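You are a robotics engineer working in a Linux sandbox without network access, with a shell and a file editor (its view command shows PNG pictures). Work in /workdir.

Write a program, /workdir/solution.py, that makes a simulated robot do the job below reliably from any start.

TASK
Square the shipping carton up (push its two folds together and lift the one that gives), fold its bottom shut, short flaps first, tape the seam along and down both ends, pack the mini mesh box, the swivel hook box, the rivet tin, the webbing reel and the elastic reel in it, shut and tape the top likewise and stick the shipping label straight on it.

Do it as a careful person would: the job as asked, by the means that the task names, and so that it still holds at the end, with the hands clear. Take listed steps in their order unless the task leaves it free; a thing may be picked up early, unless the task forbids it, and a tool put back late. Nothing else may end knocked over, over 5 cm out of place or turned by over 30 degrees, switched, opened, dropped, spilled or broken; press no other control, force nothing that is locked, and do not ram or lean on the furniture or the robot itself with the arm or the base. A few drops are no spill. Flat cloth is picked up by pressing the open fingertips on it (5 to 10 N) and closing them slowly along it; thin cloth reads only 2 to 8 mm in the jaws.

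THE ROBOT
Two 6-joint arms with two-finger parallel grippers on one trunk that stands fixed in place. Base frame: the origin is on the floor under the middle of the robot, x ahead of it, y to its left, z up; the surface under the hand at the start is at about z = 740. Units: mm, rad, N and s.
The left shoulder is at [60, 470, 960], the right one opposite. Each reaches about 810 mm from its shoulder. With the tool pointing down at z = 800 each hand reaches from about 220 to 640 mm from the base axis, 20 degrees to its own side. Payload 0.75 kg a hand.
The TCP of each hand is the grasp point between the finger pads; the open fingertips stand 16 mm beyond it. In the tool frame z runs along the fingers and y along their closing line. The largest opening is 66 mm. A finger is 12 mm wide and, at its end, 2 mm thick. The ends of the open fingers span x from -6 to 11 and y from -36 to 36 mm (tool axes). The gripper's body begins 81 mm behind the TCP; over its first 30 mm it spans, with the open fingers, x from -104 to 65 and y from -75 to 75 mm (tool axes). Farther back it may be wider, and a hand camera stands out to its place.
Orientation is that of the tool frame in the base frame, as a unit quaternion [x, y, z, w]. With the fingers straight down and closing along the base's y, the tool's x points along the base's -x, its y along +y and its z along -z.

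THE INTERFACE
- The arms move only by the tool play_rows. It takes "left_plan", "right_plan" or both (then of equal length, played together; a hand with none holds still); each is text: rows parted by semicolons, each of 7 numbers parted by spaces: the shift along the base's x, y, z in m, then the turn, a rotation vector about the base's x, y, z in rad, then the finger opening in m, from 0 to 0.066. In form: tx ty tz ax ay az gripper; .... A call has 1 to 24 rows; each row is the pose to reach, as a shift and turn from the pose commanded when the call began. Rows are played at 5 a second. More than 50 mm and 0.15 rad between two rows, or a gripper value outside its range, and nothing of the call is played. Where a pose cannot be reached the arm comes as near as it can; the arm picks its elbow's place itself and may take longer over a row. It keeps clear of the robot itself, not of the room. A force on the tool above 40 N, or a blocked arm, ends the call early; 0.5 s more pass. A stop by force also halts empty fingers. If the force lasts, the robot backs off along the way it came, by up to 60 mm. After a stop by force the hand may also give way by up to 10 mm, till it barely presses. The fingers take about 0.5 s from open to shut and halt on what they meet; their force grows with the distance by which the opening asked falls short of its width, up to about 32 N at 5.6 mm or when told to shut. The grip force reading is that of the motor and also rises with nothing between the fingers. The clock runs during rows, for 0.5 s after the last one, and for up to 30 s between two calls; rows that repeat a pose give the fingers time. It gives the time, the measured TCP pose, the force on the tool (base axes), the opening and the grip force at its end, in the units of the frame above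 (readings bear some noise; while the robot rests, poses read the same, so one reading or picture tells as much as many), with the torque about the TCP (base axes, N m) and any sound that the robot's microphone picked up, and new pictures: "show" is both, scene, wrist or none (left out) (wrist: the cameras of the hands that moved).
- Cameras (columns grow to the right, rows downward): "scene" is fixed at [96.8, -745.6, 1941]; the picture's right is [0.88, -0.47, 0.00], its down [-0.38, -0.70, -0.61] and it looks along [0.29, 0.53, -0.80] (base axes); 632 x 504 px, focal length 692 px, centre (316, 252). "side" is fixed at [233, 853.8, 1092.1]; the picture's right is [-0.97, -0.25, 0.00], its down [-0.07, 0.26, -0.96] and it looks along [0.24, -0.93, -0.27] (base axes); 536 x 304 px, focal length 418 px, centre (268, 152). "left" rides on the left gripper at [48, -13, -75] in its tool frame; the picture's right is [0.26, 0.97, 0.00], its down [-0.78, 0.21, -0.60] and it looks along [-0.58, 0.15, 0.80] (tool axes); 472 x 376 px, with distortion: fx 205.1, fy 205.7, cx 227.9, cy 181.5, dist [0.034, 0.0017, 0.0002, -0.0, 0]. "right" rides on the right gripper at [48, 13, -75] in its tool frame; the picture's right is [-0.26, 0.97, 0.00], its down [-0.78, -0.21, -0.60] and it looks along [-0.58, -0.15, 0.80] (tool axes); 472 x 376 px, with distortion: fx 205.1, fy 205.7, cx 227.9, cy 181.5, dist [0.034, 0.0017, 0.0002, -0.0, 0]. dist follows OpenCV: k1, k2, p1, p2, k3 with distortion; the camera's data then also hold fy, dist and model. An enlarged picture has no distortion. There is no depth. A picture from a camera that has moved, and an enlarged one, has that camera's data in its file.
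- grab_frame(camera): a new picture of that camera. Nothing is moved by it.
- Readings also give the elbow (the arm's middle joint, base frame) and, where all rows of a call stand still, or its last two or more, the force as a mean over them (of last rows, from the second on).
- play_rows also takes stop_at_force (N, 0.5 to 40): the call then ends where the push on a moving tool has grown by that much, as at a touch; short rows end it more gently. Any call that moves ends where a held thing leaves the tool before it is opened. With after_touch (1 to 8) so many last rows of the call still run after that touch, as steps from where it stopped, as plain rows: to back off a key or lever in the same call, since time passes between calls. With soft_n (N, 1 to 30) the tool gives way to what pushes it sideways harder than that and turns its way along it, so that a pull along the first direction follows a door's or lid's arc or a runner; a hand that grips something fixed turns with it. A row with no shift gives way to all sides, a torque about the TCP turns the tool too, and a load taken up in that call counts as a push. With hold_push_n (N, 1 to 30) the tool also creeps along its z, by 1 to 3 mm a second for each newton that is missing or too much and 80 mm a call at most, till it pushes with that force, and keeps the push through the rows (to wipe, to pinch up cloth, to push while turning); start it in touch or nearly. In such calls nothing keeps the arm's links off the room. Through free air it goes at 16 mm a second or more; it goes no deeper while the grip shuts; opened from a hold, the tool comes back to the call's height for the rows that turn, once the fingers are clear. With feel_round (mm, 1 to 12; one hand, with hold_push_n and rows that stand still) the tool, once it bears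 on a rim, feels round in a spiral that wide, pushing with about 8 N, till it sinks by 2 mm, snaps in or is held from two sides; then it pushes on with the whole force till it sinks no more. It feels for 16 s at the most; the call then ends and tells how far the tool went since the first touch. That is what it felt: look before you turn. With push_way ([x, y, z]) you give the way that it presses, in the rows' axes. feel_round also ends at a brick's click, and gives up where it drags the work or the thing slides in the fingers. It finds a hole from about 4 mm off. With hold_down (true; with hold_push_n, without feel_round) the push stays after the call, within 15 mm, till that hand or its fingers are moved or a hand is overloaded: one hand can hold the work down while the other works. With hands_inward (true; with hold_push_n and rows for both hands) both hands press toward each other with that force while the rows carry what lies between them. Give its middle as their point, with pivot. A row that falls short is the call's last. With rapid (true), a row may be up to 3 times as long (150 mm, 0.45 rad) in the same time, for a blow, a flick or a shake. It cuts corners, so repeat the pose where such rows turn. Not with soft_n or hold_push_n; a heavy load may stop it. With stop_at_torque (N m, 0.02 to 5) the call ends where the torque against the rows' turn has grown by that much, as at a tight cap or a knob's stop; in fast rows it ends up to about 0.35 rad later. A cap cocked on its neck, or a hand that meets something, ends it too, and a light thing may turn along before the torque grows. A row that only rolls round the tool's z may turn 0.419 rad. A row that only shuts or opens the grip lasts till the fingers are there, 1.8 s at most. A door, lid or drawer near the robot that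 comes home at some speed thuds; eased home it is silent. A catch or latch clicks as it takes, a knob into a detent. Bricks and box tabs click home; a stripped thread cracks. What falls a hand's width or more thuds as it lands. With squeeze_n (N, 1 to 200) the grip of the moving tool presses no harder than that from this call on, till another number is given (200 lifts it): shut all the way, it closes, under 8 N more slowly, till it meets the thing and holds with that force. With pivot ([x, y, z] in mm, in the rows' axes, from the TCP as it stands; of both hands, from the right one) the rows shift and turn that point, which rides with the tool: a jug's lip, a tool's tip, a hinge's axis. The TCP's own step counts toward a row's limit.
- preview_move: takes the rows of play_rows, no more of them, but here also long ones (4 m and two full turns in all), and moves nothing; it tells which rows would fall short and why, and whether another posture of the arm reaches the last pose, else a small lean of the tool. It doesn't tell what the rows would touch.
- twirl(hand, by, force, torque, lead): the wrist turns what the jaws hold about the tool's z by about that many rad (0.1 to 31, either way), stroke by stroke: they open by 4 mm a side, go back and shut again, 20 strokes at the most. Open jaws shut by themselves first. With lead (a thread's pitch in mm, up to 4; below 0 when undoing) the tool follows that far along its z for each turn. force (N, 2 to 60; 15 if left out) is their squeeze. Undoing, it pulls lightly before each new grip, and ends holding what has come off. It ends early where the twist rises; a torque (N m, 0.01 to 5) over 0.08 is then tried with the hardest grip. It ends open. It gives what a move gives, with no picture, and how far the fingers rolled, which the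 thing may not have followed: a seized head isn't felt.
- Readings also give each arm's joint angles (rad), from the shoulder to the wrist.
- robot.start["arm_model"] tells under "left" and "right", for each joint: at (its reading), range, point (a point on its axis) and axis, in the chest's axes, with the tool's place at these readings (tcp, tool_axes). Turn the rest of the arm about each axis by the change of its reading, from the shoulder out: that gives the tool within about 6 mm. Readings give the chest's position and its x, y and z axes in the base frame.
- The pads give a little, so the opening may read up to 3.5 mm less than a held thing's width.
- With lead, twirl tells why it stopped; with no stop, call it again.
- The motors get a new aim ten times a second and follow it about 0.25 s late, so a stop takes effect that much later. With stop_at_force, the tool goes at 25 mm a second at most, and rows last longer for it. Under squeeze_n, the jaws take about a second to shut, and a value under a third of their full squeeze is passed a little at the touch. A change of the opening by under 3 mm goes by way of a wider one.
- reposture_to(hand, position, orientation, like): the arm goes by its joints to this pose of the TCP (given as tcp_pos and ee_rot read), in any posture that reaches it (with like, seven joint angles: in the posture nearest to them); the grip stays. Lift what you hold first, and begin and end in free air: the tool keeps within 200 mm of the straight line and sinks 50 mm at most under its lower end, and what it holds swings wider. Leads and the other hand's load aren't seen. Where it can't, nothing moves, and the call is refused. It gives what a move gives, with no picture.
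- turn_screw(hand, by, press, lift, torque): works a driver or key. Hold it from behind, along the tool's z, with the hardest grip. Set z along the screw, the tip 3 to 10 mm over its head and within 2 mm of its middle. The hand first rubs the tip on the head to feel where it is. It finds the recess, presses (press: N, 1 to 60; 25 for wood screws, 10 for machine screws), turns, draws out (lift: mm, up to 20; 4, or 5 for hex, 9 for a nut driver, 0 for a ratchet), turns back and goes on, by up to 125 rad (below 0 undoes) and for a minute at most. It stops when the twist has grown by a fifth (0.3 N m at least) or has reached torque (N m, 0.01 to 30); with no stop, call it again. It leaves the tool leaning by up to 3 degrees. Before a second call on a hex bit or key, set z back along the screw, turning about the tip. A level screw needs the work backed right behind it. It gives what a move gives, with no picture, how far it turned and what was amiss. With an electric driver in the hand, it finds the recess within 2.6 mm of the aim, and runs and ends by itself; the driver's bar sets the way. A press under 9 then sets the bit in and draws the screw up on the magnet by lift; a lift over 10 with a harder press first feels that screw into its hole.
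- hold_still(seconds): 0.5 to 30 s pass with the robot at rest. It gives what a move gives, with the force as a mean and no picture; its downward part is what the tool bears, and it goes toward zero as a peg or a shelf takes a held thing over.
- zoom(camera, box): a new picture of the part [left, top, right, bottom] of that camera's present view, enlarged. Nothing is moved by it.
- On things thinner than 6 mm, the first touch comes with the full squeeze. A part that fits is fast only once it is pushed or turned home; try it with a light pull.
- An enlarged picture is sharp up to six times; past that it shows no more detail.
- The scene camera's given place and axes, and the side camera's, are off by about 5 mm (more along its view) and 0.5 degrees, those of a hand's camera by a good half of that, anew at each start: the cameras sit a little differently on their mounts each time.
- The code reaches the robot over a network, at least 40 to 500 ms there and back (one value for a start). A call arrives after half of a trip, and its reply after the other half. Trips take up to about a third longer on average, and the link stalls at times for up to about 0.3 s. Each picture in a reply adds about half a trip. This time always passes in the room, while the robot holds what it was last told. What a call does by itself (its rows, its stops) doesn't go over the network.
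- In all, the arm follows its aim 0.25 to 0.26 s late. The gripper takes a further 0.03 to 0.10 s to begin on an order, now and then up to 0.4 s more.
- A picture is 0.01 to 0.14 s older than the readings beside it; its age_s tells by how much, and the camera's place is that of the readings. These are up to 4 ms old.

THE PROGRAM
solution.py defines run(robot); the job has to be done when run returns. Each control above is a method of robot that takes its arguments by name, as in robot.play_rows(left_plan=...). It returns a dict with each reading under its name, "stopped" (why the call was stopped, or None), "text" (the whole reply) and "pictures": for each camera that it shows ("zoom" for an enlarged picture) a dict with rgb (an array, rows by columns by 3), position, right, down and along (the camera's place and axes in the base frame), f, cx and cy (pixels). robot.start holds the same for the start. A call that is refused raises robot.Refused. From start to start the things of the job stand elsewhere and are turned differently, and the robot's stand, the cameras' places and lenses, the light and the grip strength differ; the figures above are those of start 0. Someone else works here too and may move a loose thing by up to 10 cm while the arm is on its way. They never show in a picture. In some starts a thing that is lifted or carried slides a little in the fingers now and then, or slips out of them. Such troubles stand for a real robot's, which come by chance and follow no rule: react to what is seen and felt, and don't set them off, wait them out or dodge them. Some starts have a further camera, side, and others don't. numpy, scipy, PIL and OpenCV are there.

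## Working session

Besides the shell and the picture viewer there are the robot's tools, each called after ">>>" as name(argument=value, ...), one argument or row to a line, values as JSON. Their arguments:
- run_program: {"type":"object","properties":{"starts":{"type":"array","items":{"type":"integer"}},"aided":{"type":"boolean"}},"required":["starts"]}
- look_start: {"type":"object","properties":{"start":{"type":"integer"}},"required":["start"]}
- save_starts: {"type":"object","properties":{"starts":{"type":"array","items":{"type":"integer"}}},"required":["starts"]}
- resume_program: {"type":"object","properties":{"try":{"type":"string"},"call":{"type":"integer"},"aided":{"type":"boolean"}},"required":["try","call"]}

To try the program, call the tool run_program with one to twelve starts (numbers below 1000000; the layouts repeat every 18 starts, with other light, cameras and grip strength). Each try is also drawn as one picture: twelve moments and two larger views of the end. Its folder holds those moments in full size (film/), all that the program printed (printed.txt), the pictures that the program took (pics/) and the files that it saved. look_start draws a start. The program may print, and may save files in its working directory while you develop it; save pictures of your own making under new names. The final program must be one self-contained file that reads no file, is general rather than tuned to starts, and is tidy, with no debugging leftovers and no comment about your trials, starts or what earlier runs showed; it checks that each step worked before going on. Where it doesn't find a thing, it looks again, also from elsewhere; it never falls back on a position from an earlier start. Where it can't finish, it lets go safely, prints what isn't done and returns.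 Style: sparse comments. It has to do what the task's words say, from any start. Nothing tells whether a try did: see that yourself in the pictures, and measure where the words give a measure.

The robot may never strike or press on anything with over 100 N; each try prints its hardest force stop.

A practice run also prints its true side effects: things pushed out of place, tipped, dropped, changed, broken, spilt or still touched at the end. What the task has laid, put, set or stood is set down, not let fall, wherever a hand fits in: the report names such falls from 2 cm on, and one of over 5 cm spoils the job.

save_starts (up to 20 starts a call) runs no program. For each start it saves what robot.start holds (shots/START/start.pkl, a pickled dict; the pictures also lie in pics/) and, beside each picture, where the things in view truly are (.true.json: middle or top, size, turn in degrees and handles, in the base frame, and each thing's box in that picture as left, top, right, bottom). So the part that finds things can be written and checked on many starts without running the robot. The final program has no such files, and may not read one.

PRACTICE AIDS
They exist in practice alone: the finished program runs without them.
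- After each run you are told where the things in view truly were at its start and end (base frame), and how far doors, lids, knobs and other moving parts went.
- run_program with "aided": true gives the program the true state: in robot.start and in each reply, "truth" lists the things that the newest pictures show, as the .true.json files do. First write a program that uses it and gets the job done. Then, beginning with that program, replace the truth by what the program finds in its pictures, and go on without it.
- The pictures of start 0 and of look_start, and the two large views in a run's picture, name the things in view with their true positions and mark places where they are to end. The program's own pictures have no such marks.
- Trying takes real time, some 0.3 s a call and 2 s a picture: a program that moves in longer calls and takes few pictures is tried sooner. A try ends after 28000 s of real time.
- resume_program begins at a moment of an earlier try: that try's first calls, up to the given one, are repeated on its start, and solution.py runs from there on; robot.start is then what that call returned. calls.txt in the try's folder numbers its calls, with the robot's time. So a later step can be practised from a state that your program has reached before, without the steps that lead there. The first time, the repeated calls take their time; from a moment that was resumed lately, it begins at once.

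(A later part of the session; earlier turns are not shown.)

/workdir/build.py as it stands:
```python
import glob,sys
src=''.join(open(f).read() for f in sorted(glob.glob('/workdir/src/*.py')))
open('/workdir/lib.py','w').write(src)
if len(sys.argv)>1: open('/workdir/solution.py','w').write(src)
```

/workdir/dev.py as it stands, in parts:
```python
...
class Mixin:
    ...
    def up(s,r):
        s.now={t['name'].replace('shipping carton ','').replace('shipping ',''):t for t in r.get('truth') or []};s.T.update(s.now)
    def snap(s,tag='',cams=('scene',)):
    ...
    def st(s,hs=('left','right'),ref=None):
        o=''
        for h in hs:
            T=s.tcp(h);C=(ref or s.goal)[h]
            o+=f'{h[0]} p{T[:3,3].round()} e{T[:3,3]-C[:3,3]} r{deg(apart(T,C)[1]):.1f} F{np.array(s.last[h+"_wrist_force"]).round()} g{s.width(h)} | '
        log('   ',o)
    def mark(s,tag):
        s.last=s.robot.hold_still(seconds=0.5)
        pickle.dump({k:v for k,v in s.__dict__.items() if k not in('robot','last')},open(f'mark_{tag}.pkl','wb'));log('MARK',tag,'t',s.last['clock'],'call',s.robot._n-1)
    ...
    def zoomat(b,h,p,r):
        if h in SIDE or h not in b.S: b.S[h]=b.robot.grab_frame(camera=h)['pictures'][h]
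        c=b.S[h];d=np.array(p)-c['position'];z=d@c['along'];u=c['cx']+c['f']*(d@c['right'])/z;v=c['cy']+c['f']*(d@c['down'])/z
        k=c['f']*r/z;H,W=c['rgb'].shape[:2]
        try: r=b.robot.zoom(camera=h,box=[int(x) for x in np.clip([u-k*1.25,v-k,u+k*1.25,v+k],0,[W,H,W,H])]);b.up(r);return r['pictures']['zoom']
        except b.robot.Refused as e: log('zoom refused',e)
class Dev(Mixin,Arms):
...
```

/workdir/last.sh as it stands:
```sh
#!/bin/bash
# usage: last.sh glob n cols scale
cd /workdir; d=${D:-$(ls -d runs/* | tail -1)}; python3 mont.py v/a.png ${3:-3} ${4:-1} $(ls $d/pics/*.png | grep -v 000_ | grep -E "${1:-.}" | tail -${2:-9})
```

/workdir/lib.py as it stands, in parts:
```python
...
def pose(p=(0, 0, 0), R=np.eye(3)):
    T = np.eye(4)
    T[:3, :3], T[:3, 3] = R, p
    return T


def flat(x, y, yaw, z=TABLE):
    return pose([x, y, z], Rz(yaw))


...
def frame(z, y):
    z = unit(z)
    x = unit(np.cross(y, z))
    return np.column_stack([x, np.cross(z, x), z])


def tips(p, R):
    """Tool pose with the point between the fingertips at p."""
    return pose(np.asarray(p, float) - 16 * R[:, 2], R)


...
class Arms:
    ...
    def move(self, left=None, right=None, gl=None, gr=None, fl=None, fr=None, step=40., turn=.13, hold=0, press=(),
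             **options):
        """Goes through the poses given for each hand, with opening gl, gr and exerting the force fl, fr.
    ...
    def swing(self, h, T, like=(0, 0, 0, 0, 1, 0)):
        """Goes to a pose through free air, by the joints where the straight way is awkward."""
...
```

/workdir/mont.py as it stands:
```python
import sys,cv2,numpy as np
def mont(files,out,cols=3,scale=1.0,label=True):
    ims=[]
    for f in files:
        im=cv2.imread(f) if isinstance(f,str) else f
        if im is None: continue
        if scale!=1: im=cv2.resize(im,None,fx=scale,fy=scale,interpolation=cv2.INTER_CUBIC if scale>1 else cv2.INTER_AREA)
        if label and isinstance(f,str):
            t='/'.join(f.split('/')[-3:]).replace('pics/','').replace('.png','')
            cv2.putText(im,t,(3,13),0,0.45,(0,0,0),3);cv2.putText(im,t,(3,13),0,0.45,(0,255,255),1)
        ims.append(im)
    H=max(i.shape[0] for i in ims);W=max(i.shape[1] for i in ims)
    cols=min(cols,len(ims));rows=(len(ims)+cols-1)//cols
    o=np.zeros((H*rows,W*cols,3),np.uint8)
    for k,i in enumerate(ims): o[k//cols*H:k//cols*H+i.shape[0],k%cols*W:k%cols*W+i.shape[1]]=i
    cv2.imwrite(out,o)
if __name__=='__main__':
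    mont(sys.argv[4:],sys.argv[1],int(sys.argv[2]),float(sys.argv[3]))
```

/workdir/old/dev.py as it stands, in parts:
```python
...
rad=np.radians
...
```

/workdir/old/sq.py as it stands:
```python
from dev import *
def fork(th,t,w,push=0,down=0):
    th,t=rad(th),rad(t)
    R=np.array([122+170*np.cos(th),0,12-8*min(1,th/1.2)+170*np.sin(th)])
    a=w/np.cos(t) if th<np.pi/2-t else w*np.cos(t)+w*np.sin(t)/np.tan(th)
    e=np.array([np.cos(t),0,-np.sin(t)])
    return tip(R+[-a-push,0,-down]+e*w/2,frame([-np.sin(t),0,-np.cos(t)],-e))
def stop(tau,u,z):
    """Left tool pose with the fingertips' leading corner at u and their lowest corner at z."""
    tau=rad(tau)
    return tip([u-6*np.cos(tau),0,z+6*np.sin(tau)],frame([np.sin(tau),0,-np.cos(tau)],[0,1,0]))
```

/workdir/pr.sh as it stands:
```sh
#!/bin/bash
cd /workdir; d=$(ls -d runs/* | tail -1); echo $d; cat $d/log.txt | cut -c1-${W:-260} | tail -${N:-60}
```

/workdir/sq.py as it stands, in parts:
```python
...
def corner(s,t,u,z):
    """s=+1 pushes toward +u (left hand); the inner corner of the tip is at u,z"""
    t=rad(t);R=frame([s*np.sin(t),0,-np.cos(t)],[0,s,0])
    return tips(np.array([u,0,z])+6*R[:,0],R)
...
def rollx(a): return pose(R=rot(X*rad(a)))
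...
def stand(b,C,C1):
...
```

```bash
cd /workdir; W=170 ./pr.sh;./last.sh scene 4 2 .8
```

```text
runs/038_start13
resumed
[] t=49.5 BW=86 carton[434 -29 742]y-90.0t0 LW=94 RW=94 
    l p[434. 132. 871.] e[ 0.  -0.2  0. ] r0.0 F[-4.  2.  3.] g52.0 | r p[ 434. -191.  872.] e[0. 0. 0.] r0.0 F[-3. -1. -1.] g51.5 | 
    l p[440. 111. 874.] e[6.5 4.4 1.8] r1.3 F[-2. 11.  2.] g52.0 | r p[ 437. -172.  870.] e[ 3.2 -6.6 -2.1] r0.7 F[ -3. -11.   2.] g52.5 | 
[pinched] t=62.9 BW=90 carton[439 -24 742]y-91.0t0 LW=90 RW=90 
    l p[453. 142. 904.] e[7.6 4.6 5. ] r1.2 F[-5. 11.  6.] g51.6 | r p[ 455. -145.  905.] e[10.  -8.5  5.8] r1.8 F[ -3. -12.   8.] g51.8 | 
[up] t=67.3 BW=88 carton[342  -3 860]y-90.0t67 LW=92 RW=92 
    l p[453. 142. 885.] e[7.7 5.6 4.4] r1.0 F[1. 6. 5.] g51.6 | r p[ 450. -144.  881.] e[ 5.3 -7.3 -0.4] r1.0 F[ 4. -7.  5.] g52.0 | 
[down] t=68.6 BW=87 carton[339  -2 869]y-90.0t79 LW=93 RW=93 
[rel] t=70.6 BW=87 carton[337   1 876]y-91.0t90 LW=93 RW=93 
[away] t=75.2 carton[337   1 876]y-91.0t90 LW=93 RW=93 
MARK st t 76.4 call 21
```

View /workdir/v/a.png

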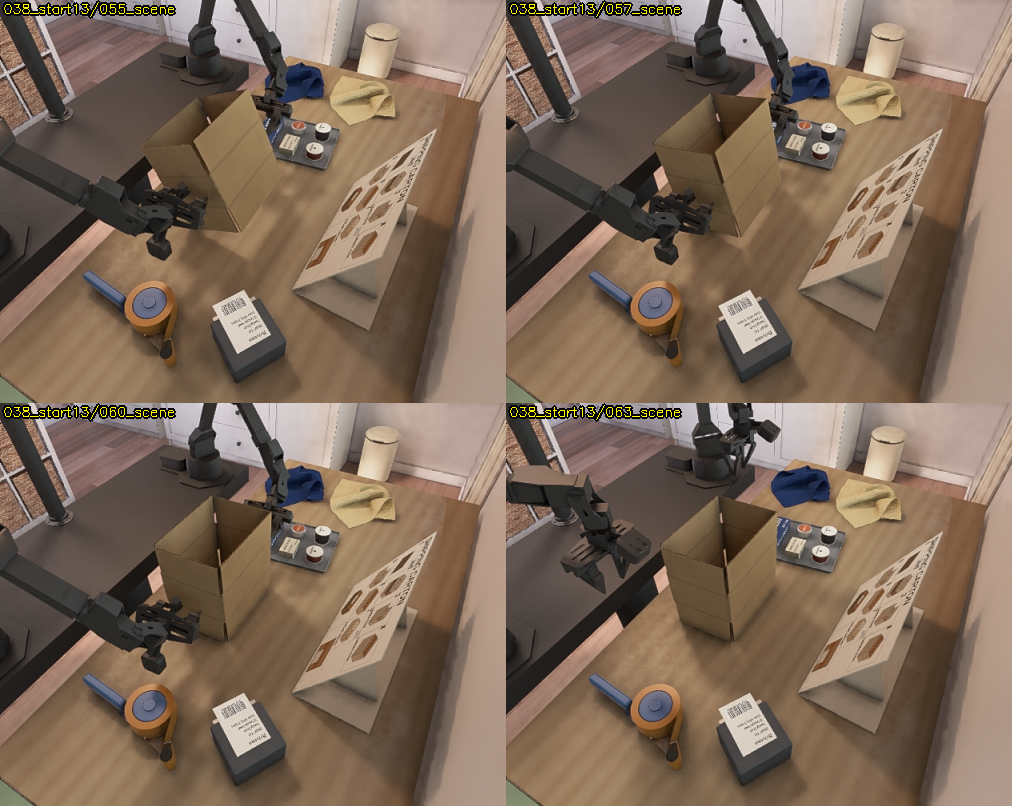

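```bash
cd /workdir; tail -2 runs/038_start13/calls.txt | cut -c1-150; cp runs/038_start13/mark_st.pkl resume.pkl
cat >> sq.py <<'E'
def down(t,s,d):
    """tool down, leaning t toward direction d (unit), closing line s"""
    return frame(np.sin(rad(t))*np.asarray(d)-np.cos(rad(t))*Z,s)
def short(b,K,h,r=38,end=140):
    """K: origin at crease level centre, x along length toward right hand"""
    s=SIDE[h];rows=[]
    for a in (-25,0,30,60,90,115,end):
        t=np.interp(a,[0,90,140],[35,15,-5]);A=rad(a);n=np.array([-s*np.cos(A),0,np.sin(A)])
        rows.append(K@corner(s,t,*(np.array([-s*117+s*r*np.sin(A),0,r*np.cos(A)])+n*2+(s*X*6*np.clip(a/90,0,1)))[[0,2]]))
    b.swing(h,up(rows[0],70));b.move(**{h:rows,'g'+h[0]:0},step=15);b.st([h]);b.snap(h)
    b.robot.hold_still(seconds=5)
    b.move(**{h:[rows[-2],rows[-3],up(rows[-3],110)]},step=20);b.snap('rel')
E
cat > solution.py <<'E'
import sys
sys.path.insert(0,'/workdir')
from sq import *
@guard
def run(robot):
    b=Dev(robot)
    K=flat(424,2,rad(-91),924)
    b.move(right=pose([400,-360,900],frame([.45,0,-1],-Y)));b.zoomat('right',[520,-410,769],90);b.zoomat('right',[560,-440,769],45)
    b.move(right=pose([330,-260,1020],frame(-Z,Y)))
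    short(b,K,'left');b.move(left=pose([330,260,1050],frame(-Z,Y)))
    short(b,K,'right');b.move(right=pose([330,-260,1050],frame(-Z,Y)));b.snap('both');b.zoomat('scene',K[:3,3],200)
    b.mark('sh')
E
```

```text
54 75.3 s grab_frame
55 76.4 s hold_still
```

>>> resume_program(
  try="runs/038_start13",
  call=55,
  aided=true,
)

```text
start 13: the program ran to its end; ended at 128 s after 26 calls; force stops 0; side effects: none; picture: runs/039_start13/film.png
truly, at the start (base frame, mm): shipping carton middle [465.0, 38.0, 742.0], turned -100.0 degrees; mini mesh box middle [406.0, 343.0, 762.0], turned 97.0 degrees; shipping carton inside top [421.0, 46.0, 828.0], turned -100.0 degrees; swivel hook box middle [496.0, 309.0, 757.0], turned 97.0 degrees; rivet tin middle [484.0, 410.0, 756.0], turned 97.0 degrees; webbing reel middle [583.0, 314.0, 759.0], turned 97.0 degrees; elastic reel middle [571.0, 413.0, 765.0], turned 97.0 degrees; shipping label middle [672.0, -316.0, 815.0], turned -122.0 degrees; picking tray middle [496.0, 354.0, 746.0], turned 97.0 degrees; shipping carton back bottom flap middle [342.0, -112.0, 752.0], turned to 0.0 degrees (shut 90.0, open 0.0); shipping carton front bottom flap middle [373.0, 55.0, 742.0], turned to 0.0 degrees (shut 90.0, open 0.0); shipping carton back wall middle [435.0, -129.0, 752.0], turned to 178.0 degrees (shut 90.0, open 0.0); shipping carton left bottom flap middle [383.0, 89.0, 749.0], turned to 0.0 degrees (shut 90.0, open 0.0); shipping carton left wall middle [471.0, 73.0, 749.0], turned to 2.0 degrees (shut 90.0, open 0.0); shipping carton left top flap middle [560.0, 57.0, 749.0], turned to 0.0 degrees (shut 90.0, open 0.0); shipping carton back top flap middle [527.0, -146.0,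 752.0], turned to 0.0 degrees (shut 90.0, open 0.0)
truly, at the end (base frame, mm): shipping carton middle [376.0, -4.0, 876.0], turned -96.0 degrees; mini mesh box middle [406.0, 343.0, 762.0], turned 97.0 degrees; shipping carton inside top [462.0, -13.0, 921.0], turned -96.0 degrees; swivel hook box middle [496.0, 309.0, 757.0], turned 97.0 degrees; rivet tin middle [484.0, 410.0, 756.0], turned 97.0 degrees; webbing reel middle [583.0, 314.0, 759.0], turned 97.0 degrees; elastic reel middle [571.0, 413.0, 765.0], turned 97.0 degrees; shipping label middle [672.0, -316.0, 815.0], turned -122.0 degrees; shipping carton right bottom flap middle [453.0, -102.0, 951.0], turned to 50.5 degrees (shut 90.0, open 0.0); shipping carton left bottom flap middle [476.0, 107.0, 966.0], turned to 0.4 degrees (shut 90.0, open 0.0); shipping carton right wall middle [449.0, -135.0, 876.0], turned to 89.6 degrees (shut 90.0, open 0.0); shipping carton front bottom flap middle [375.0, -4.0, 970.0], turned to -1.0 degrees (shut 90.0, open 0.0); shipping carton left wall middle [476.0, 107.0, 876.0], turned to 89.6 degrees (shut 90.0, open 0.0); shipping carton right top flap middle [449.0, -135.0, 787.0], turned to -0.1 degrees (shut 90.0, open 0.0); shipping carton back bottom flap middle [550.0, -24.0, 970.0], turned to -1.4 degrees (shut 90.0, open 0.0); blue tape gun middle [433.0, -377.0, 769.0], turned -5.0 degrees
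truly, parts that move: shipping carton back bottom flap turns from 90 (shut) to 0 (open) degrees: 0 at the start, -1.5 to 0 on the way, -1.4 at the end; shipping carton front bottom flap turns from 90 (shut) to 0 (open) degrees: 0 at the start, -1.1 to 0.1 on the way, -1 at the end; shipping carton back wall turns from 90 (shut) to 0 (open) degrees: 178 at the start, 86.5 to 178 on the way, 90.4 at the end; shipping carton left bottom flap turns from 90 (shut) to 0 (open) degrees: 0 at the start, 0 to 7.4 on the way, 0.4 at the end; shipping carton left wall turns from 90 (shut) to 0 (open) degrees: 2 at the start, 2 to 93.5 on the way, 89.6 at the end; shipping carton left top flap turns from 90 (shut) to 0 (open) degrees: 0 at the start, 0 to 0 on the way, 0 at the end; shipping carton back top flap turns from 90 (shut) to 0 (open) degrees: 0 at the start, 0 to 0 on the way, 0 at the end; shipping carton right wall turns from 90 (shut) to 0 (open) degrees: 93.5 at the start, 77.6 to 93.5 on the way, 89.6 at the end
```

```bash
cd /workdir; W=170 ./pr.sh;./last.sh zoom 3 3 .9; tail -1 $(ls -d runs/* | tail -1)/calls.txt
```

```text
runs/039_start13
resumed
zoom refused the box must be [left, top, right, bottom]
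    l p[427.  89. 922.] e[0. 0. 0.] r0.0 F[-6.  6.  8.] g0.0 | 
[left] t=96.3 BW=90 carton[329 -65 876]y-88.0t90 LBF=7 LW=90 RW=90 
[rel] t=104.9 BW=90 carton[329 -65 876]y-88.0t90 LW=90 RW=90 
    r p[424. -86. 944.] e[0. 0. 0.] r0.0 F[ -7. -11.  25.] g0.1 | 
[right] t=115.3 BW=92 carton[382  -7 876]y-98.0t90 FTF=-2 RBF=87 RW=88 
[rel] t=123.5 BW=90 carton[376  -4 876]y-96.0t90 LW=90 RBF=50 RW=90 
[both] t=126.7 carton[376  -4 876]y-96.0t90 LW=90 RBF=50 RW=90 
MARK sh t 128.1 call 26
80 128.1 s hold_still
```

View /workdir/v/a.png

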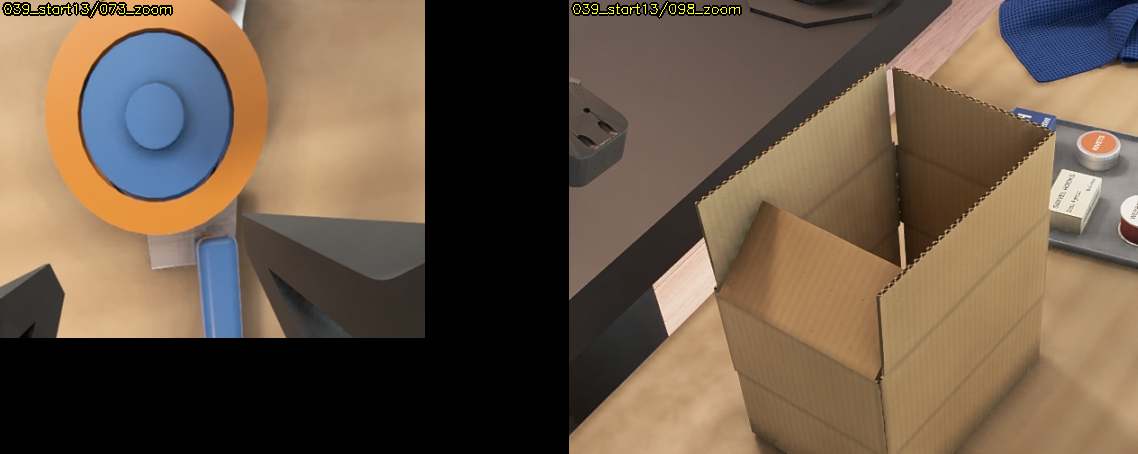

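```bash
cd /workdir
python3 - <<'E'
s=open('sq.py').read()
s=s[:s.index('def short(')]+'''def kframe(b):
    c=b.T['carton'];a=rad(c['yaw']);l,r=[np.array(b.T[n]['centre']) for n in('left wall','right wall')]
    return flat(*((l+r)/2)[:2],a,924)
def short(b,K,h,end=135):
    """K: origin at crease level centre, x along length toward right hand"""
    s=SIDE[h];rows=[]
    for a,r in ((-15,74),(0,74),(20,68),(45,56),(70,42),(90,33),(115,30),(end,30)):
        t=np.interp(a,[0,90,140],[35,20,5]);A=rad(a);n=np.array([-s*np.cos(A),0,np.sin(A)])
        rows.append(K@corner(s,t,*(np.array([-s*116+s*r*np.sin(A),0,r*np.cos(A)])+n*4+(s*X*11*np.clip((a-45)/45,0,1)))[[0,2]]))
    b.swing(h,up(rows[0],50));b.move(**{h:rows[:4],'g'+h[0]:0},step=15);b.snap(h);b.move(**{h:rows[4:]},step=15,press=both);b.st([h]);b.snap(h)
    b.robot.hold_still(seconds=5)
    b.move(**{h:[rows[-2],rows[-3],up(rows[-3],110)]},step=20);b.snap('rel')
def long(b,K,h,v,end=88):
    """v=+1 far flap"""
    s=SIDE[h];rows=[]
    for a,r in ((-15,76),(0,76),(20,72),(45,64),(70,58),(end,55)):
        A=rad(a);p=np.array([-s*40,v*(85-r*np.sin(A)),4+r*np.cos(A)])+4*np.array([0,v*np.cos(A),np.sin(A)])
        rows.append(K@tips(p+Z*3,frame([s*.6,-v*.1,-.8],[0,s,0])))
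    b.swing(h,up(rows[0],50));b.move(**{h:rows,'g'+h[0]:0},step=15,press=both);b.st([h]);b.snap(h)
    b.robot.hold_still(seconds=5)
    b.move(**{h:[rows[-2],rows[-3],up(rows[-3],50)]},step=20);b.snap('rel')
def park(b,h): b.swing(h,pose([330,280*SIDE[h],1050],frame(-Z,Y)))
'''
open('sq.py','w').write(s)
E
cat > solution.py <<'E'
import sys
sys.path.insert(0,'/workdir')
from sq import *
@guard
def run(robot):
    b=Dev(robot)
    b.move(right=pose([560,-390,860],frame([.6,0,-1],-Y)@Rz(np.pi)@Rz(np.pi)) if 0 else pose([600,-400,850],frame([0,0,-1],Y)));b.zoomat('right',[560,-430,769],60)
    park(b,'right');b.snap()
    for h in both:
        short(b,kframe(b),h);park(b,h);b.snap()
    for v in (1,-1):
        long(b,kframe(b),'left',v);park(b,'left');b.snap()
    b.zoomat('scene',kframe(b)[:3,3],200)
    b.mark('sh')
E
```

```text
(no output)
```

>>> resume_program(
  try="runs/038_start13",
  call=55,
  aided=true,
)

```text
start 13: the program ran to its end; ended at 120 s after 25 calls; force stops 0; side effects: none; picture: runs/040_start13/film.png
truly, at the start (base frame, mm): shipping carton middle [465.0, 38.0, 742.0], turned -100.0 degrees; mini mesh box middle [406.0, 343.0, 762.0], turned 97.0 degrees; shipping carton inside top [421.0, 46.0, 828.0], turned -100.0 degrees; swivel hook box middle [496.0, 309.0, 757.0], turned 97.0 degrees; rivet tin middle [484.0, 410.0, 756.0], turned 97.0 degrees; webbing reel middle [583.0, 314.0, 759.0], turned 97.0 degrees; elastic reel middle [571.0, 413.0, 765.0], turned 97.0 degrees; shipping label middle [672.0, -316.0, 815.0], turned -122.0 degrees; picking tray middle [496.0, 354.0, 746.0], turned 97.0 degrees; shipping carton back bottom flap middle [342.0, -112.0, 752.0], turned to 0.0 degrees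 (shut 90.0, open 0.0); shipping carton front bottom flap middle [373.0, 55.0, 742.0], turned to 0.0 degrees (shut 90.0, open 0.0); shipping carton back wall middle [435.0, -129.0, 752.0], turned to 178.0 degrees (shut 90.0, open 0.0); shipping carton left bottom flap middle [383.0, 89.0, 749.0], turned to 0.0 degrees (shut 90.0, open 0.0); shipping carton left wall middle [471.0, 73.0, 749.0], turned to 2.0 degrees (shut 90.0, open 0.0); shipping carton left top flap middle [560.0, 57.0, 749.0], turned to 0.0 degrees (shut 90.0, open 0.0); shipping carton back top flap middle [527.0, -146.0, 752.0], turned to 0.0 degrees (shut 90.0, open 0.0)
truly, at the end (base frame, mm): shipping carton middle [324.0, 6.0, 876.0], turned -87.0 degrees; mini mesh box middle [406.0, 343.0, 762.0], turned 97.0 degrees; shipping carton inside top [410.0, 11.0, 921.0], turned -87.0 degrees; swivel hook box middle [496.0, 309.0, 757.0], turned 97.0 degrees; rivet tin middle [484.0, 410.0, 756.0], turned 97.0 degrees; webbing reel middle [583.0, 314.0, 759.0], turned 97.0 degrees; elastic reel middle [571.0, 413.0, 765.0], turned 97.0 degrees; shipping label middle [672.0, -316.0, 815.0], turned -122.0 degrees; shipping carton left bottom flap middle [405.0, 122.0, 966.0], turned to 1.3 degrees (shut 90.0, open 0.0); shipping carton right bottom flap middle [416.0, -119.0, 966.0], turned to 1.5 degrees (shut 90.0, open 0.0); shipping carton left wall middle [405.0, 123.0, 876.0], turned to 83.8 degrees (shut 90.0, open 0.0); shipping carton right wall middle [416.0, -120.0, 876.0], turned to 83.8 degrees (shut 90.0, open 0.0); shipping carton front bottom flap middle [324.0, 6.0, 970.0], turned to 0.1 degrees (shut 90.0, open 0.0); shipping carton left top flap middle [405.0, 123.0, 787.0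], turned to 0.0 degrees (shut 90.0, open 0.0); shipping carton right top flap middle [416.0, -120.0, 787.0], turned to -0.1 degrees (shut 90.0, open 0.0); blue tape gun middle [433.0, -377.0, 769.0], turned -5.0 degrees
truly, parts that move: shipping carton back bottom flap turns from 90 (shut) to 0 (open) degrees: 0 at the start, 0 to 0 on the way, 0 at the end; shipping carton front bottom flap turns from 90 (shut) to 0 (open) degrees: 0 at the start, 0 to 0.1 on the way, 0.1 at the end; shipping carton back wall turns from 90 (shut) to 0 (open) degrees: 178 at the start, 87.9 to 178 on the way, 96.2 at the end; shipping carton left bottom flap turns from 90 (shut) to 0 (open) degrees: 0 at the start, 0 to 2.1 on the way, 1.3 at the end; shipping carton left wall turns from 90 (shut) to 0 (open) degrees: 2 at the start, 2 to 92.1 on the way, 83.8 at the end; shipping carton left top flap turns from 90 (shut) to 0 (open) degrees: 0 at the start, 0 to 0 on the way, 0 at the end; shipping carton back top flap turns from 90 (shut) to 0 (open) degrees: 0 at the start, 0 to 0.1 on the way, 0.1 at the end; shipping carton right bottom flap turns from 90 (shut) to 0 (open) degrees: -0 at the start, -0 to 2.3 on the way, 1.5 at the end
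```

```bash
cd /workdir; W=170 ./pr.sh;./last.sh zoom 3 3 1; tail -1 $(ls -d runs/* | tail -1)/calls.txt
```

```text
runs/040_start13
resumed
[] t=81.8 carton[332  -1 876]y-89.0t90 LW=92 RW=92 
[left] t=87.4 BW=89 carton[327 -45 876]y-88.0t90 LBF=2 LW=91 RW=91 
    l p[417.  93. 919.] e[-0.8  1.  -1.8] r0.1 F[-7.  6. -1.] g0.0 | 
[left] t=89.2 BW=90 carton[327 -59 876]y-87.0t90 LBF=2 LW=90 
[rel] t=97.2 BW=90 carton[327 -60 876]y-87.0t90 LW=90 RW=90 
[] t=100.5 carton[327 -60 876]y-87.0t90 LW=90 RW=90 
[right] t=106.5 BW=96 carton[323 -10 876]y-89.0t90 RBF=2 RW=84 
    r p[ 417. -147.  923.] e[-1.5 -3.1  2.3] r0.1 F[-6. -6.  0.] g0.0 | 
[right] t=108.3 BW=96 carton[324   5 876]y-87.0t90 RBF=2 RW=84 
[rel] t=116.3 BW=96 carton[324   6 876]y-87.0t90 LW=84 RW=84 
[] t=119.6 carton[324   6 876]y-87.0t90 LW=84 RW=84 
Traceback (most recent call last):
  File "/workdir/dev.py", line 47, in run
    try: f(robot)
         ~^^^^^^^
  File "solution.py", line 12, in run
    long(b,kframe(b),'left',v);park(b,'left');b.snap()
    ~~~~^^^^^^^^^^^^^^^^^^^^^^
  File "/workdir/sq.py", line 86, in long
    b.swing(h,up(rows[0],50));b.move(**{h:rows,'g'+h[0]:0},step=15,press=both);b.st([h]);b.snap(h)
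    ~~~~~~~^^^^^^^^^^^^^^^^^^
  File "/workdir/lib.py", line 283, in swing
    raise Failed('the %s hand cannot reach %s' % (h, T[:3, 3].round()))
lib.Failed: the left hand cannot reach [ 518.   57. 1066.]

80 119.7 s grab_frame
```

View /workdir/v/a.png

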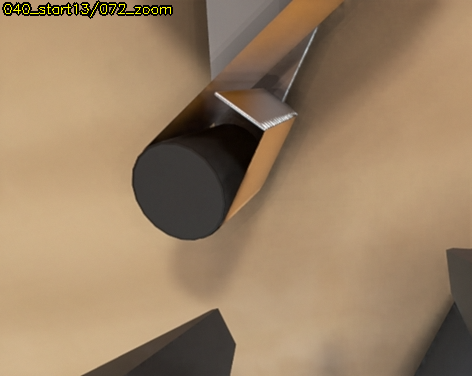

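```bash
cd /workdir; ls; echo ------; cat sq.py; echo ------; cat dev.py
```

```text
__pycache__
build.py
dev.py
dv.py
last.sh
lay.py
lib.py
mont.py
old
pics
plan.py
pr.sh
resume.pkl
runs
shots
solution.py
sq.py
src
start0
t.py
v
------
from dev import *
both=('left','right')
def corner(s,t,u,z):
    """s=+1 pushes toward +u (left hand); the inner corner of the tip is at u,z"""
    t=rad(t);R=frame([s*np.sin(t),0,-np.cos(t)],[0,s,0])
    return tips(np.array([u,0,z])+6*R[:,0],R)
def square(b,C,C1,tl=20,tr=18,h=10,P=16):
    u=C[:3,0]
    l0,r0=C@corner(1,tl,-130,12*np.sin(rad(tl))),C@corner(-1,tr,300,12*np.sin(rad(tr)))
    b.move(left=[up(l0,60),up(l0,18)],right=[up(r0,60),up(r0,18)],gl=0,gr=0);b.settle(left=up(l0,18),right=up(r0,18))
    b.move(left=up(l0,-7),right=up(r0,-6),step=6,press=both)
    dr,dl=b.lag('right')[2]-6,b.lag('left')[2]-7;log('table',dl,dr)
    L=lambda C,t,z=0:up(C@corner(1,t,-130,12*np.sin(rad(t))+z),dl);R=lambda C,t,u,z:up(C@corner(-1,t,u,z),dr)
    b.move(left=L(C,tl),right=R(C,tr,300,h),fl=-4*Z,step=6);b.settle(right=R(C,tr,300,h),tol=.8)
    b.move(right=R(C,tr,274,h),step=6,press=both)
    b.move(right=R(C,tr,280,h),fl=P*u-6*Z,fr=-P*u)
    b.move(right=R(C,tr,276,h+35),fr=-P*.7*u,fl=P*.7*u-6*Z,step=6);b.snap('lift')
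    top=lambda th:np.array([110+170*np.cos(rad(th)),4+168*np.sin(rad(th))])
    def at(C,th,tl,z=0,down=4):
        p=top(th);d=C[:3,:3]@unit([p[0]+130,0,p[1]-4])
        return dict(left=L(C,tl,z),right=R(C,18+th*.2,*p),fl=8.5*(d if z else C[:3,0])-down*Z,fr=-8.5*d)
    def go(*rows,**k): b.move(**{n:[r[n] for r in rows] for n in rows[0]},**k);b.st()
    go(at(C,30,24),at(C,45,28),step=12);b.snap(45)
    go(at(C,45,28,3,0),*[at(blend(C,C1,t),45,28,3,0) for t in (.33,.67,1)],at(C1,45,30),step=15);b.snap('shift')
    go(at(C1,60,38),at(C1,75,45),at(C1,88,48),step=12);b.snap(88)
    F=lambda g,f:C1[:3,:3]@(f*np.array([-np.sin(rad(g)),0,-np.cos(rad(g))]))
    b.move(right=R(C1,30,*top(92)),fr=F(25,13),fl=0,left=L(C1,48,3),press=both);b.st();b.snap('over')
    b.move(left=[shift(L(C1,48,20),-60*C1[:3,0]),shift(L(C1,20,150),-170*C1[:3,0])]);b.st();b.snap('alone')
    for th,g,f in ((105,20,10),(125,10,7),(146,0,6)):
        b.move(right=R(C1,20,*top(th)),fr=F(g,f),step=12);b.st(['right']);b.snap(th)
    b.robot.hold_still(seconds=10);b.snap('held')
    b.move(right=[R(C1,20,*top(th)) for th in (130,115,100)]+[R(C1,20,130,210)],fr=[F(10,4),F(15,3),F(15,1),np.zeros(3)],step=15);b.snap('rel')
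def grip(T,s,t,p=(0,0,0),out=0):
    """hand s on an end wall; T: x along u, closing line along y; tilt t about the closing line"""
    R=frame([s*np.cos(rad(t)),0,-np.sin(rad(t))],[0,s,0])
    return T@tips(np.array([-s*(122+out),0,0])+p,R)
def pinch(K,h,z,t,flip,out=0):
    """K carton frame (x long, z to top); closing line along K.z or K.y"""
    pass
def hands(M,t,out=0):
    """M: x along u, y = closing line, origin pinch centre. t: tilt"""
    o={}
    for h,s in SIDE.items():
        R=frame([s*np.cos(rad(t)),0,-np.sin(rad(t))],[0,s,0])
        o[h]=M@tips([-s*(120+6*abs(np.sin(rad(t)))+out),0,0],R)
    return o
def rollx(a): return pose(R=rot(X*rad(a)))
def duo(b,rows,f,**k):
    return b.move(left=[hands(*r)['left'] for r in rows],right=[hands(*r)['right'] for r in rows],fl=[f*r[0][:3,0] for r in rows],fr=[-f*r[0][:3,0] for r in rows],**k)
def stand(b,C,C1):
    M0=C@pose([0,0,132])@rollx(-90)
    b.move(right=shift(up(b.tcp('right'),30),60*C[:3,0]))
    for h,T in hands(up(M0,90),0,60).items(): b.swing(h,T)
    duo(b,[(M0,0,25)],0,gl=52,gr=52);b.settle(**hands(M0,0,25));b.st()
    duo(b,[(M0,0,0)],0,step=10,press=both);duo(b,[(M0,0,0)],5);b.st();b.snap('pinched')
    M1=C1@pose([0,45,136]);rows=[]
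    for a in range(0,91,15):
        M=blend(C,M1,a/90);M[2,3]=TABLE+np.sin(rad(a))*136+np.cos(rad(a))*132+15
        rows.append((M@rollx(-90-a),-30*a/90))
    duo(b,rows,5,step=20);b.st();b.snap('up')
    M1=M1@rollx(180)
    duo(b,[(up(M1,-3),-30)],5,step=6);b.st();b.snap('down')
    duo(b,[(up(M1,-3),-30)],0,press=both);duo(b,[(up(M1,-3),-30,25)],0,step=15);b.snap('rel')
    return M1
def down(t,s,d):
    """tool down, leaning t toward direction d (unit), closing line s"""
    return frame(np.sin(rad(t))*np.asarray(d)-np.cos(rad(t))*Z,s)
def kframe(b):
    c=b.T['carton'];a=rad(c['yaw']);l,r=[np.array(b.T[n]['centre']) for n in('left wall','right wall')]
    return flat(*((l+r)/2)[:2],a,924)
def short(b,K,h,end=135):
    """K: origin at crease level centre, x along length toward right hand"""
    s=SIDE[h];rows=[]
    for a,r in ((-15,74),(0,74),(20,68),(45,56),(70,42),(90,33),(115,30),(end,30)):
        t=np.interp(a,[0,90,140],[35,20,5]);A=rad(a);n=np.array([-s*np.cos(A),0,np.sin(A)])
        rows.append(K@corner(s,t,*(np.array([-s*116+s*r*np.sin(A),0,r*np.cos(A)])+n*4+(s*X*11*np.clip((a-45)/45,0,1)))[[0,2]]))
    b.swing(h,up(rows[0],50));b.move(**{h:rows[:4],'g'+h[0]:0},step=15);b.snap(h);b.move(**{h:rows[4:]},step=15,press=both);b.st([h]);b.snap(h)
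    b.robot.hold_still(seconds=5)
    b.move(**{h:[rows[-2],rows[-3],up(rows[-3],110)]},step=20);b.snap('rel')
def long(b,K,h,v,end=88):
    """v=+1 far flap"""
    s=SIDE[h];rows=[]
    for a,r in ((-15,76),(0,76),(20,72),(45,64),(70,58),(end,55)):
        A=rad(a);p=np.array([-s*40,v*(85-r*np.sin(A)),4+r*np.cos(A)])+4*np.array([0,v*np.cos(A),np.sin(A)])
        rows.append(K@tips(p+Z*3,frame([s*.6,-v*.1,-.8],[0,s,0])))
    b.swing(h,up(rows[0],50));b.move(**{h:rows,'g'+h[0]:0},step=15,press=both);b.st([h]);b.snap(h)
    b.robot.hold_still(seconds=5)
    b.move(**{h:[rows[-2],rows[-3],up(rows[-3],50)]},step=20);b.snap('rel')
def park(b,h): b.swing(h,pose([330,280*SIDE[h],1050],frame(-Z,Y)))
------
import os,pickle,traceback
os.system('python3 /workdir/build.py') if not os.environ.get('NOBUILD') and os.getcwd()=='/workdir' else None
from lib import *
import lib
np.set_printoptions(precision=1,suppress=True,linewidth=200)
def log(*a): print(*a,file=open('log.txt','a'))
def cframe(c): return flat(*c['centre'][:2],rad(c['yaw']))
class Mixin:
    def devinit(s):
        s.watch=['carton'];s.T={};s.S={};s.up(s.robot.start)
        if s.robot.start['clock']>1:
            d=pickle.load(open('/workdir/resume.pkl','rb'));T=s.T;s.__dict__.update(d);s.T={**s.T,**T};log('resumed')
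    def up(s,r):
        s.now={t['name'].replace('shipping carton ','').replace('shipping ',''):t for t in r.get('truth') or []};s.T.update(s.now)
    def snap(s,tag='',cams=('scene',)):
        seen={}
        for c in cams: s.up(s.robot.grab_frame(camera=c));seen.update(s.now)
        s.now=seen;o=f'[{tag}] t={s.last["clock"]} '
        for n,t in sorted(seen.items()):
            if 'now' in t:
                if 'flap' not in n or abs(t['now'])>1.5: o+=''.join(w[0] for w in n.split()).upper()+f'={t["now"]:.0f} '
            elif n in s.watch: o+=f'{n}{np.array(t.get("centre",t.get("top"))).astype(int)}y{t.get("yaw")}t{t.get("tilt")} '
        log(o)
    def st(s,hs=('left','right'),ref=None):
        o=''
        for h in hs:
            T=s.tcp(h);C=(ref or s.goal)[h]
            o+=f'{h[0]} p{T[:3,3].round()} e{T[:3,3]-C[:3,3]} r{deg(apart(T,C)[1]):.1f} F{np.array(s.last[h+"_wrist_force"]).round()} g{s.width(h)} | '
        log('   ',o)
    def mark(s,tag):
        s.last=s.robot.hold_still(seconds=0.5)
        pickle.dump({k:v for k,v in s.__dict__.items() if k not in('robot','last')},open(f'mark_{tag}.pkl','wb'));log('MARK',tag,'t',s.last['clock'],'call',s.robot._n-1)
    def play(s,*a,**k):
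        ok=super().play(*a,**k)
        if not ok: log('STOP',s.last['clock'],str(s.last['stopped'])[:120])
        return ok
    def zoomat(b,h,p,r):
        if h in SIDE or h not in b.S: b.S[h]=b.robot.grab_frame(camera=h)['pictures'][h]
        c=b.S[h];d=np.array(p)-c['position'];z=d@c['along'];u=c['cx']+c['f']*(d@c['right'])/z;v=c['cy']+c['f']*(d@c['down'])/z
        k=c['f']*r/z;H,W=c['rgb'].shape[:2]
        try: r=b.robot.zoom(camera=h,box=[int(x) for x in np.clip([u-k*1.25,v-k,u+k*1.25,v+k],0,[W,H,W,H])]);b.up(r);return r['pictures']['zoom']
        except b.robot.Refused as e: log('zoom refused',e)
class Dev(Mixin,Arms):
    def __init__(s,robot): super().__init__(robot);s.devinit()
def guard(f):
    def run(robot):
        try: f(robot)
        except Exception: log(traceback.format_exc()[-900:])
    return run
def gun_truth(g,R0):
    d=unit(np.array(g['centre'])-g['handles'][0]);e=unit([93,17,0])
    f=lambda r:np.r_[(rot(r)@R0)@e-d,np.arccos((rot(r)@R0)[2,2])-np.radians(g['tilt']),0.05*r]
    R=rot(least_squares(f,np.zeros(3)).x)@R0
    return pose(np.array(g['centre'])+R@[141.5,-50.5,0],R)
```

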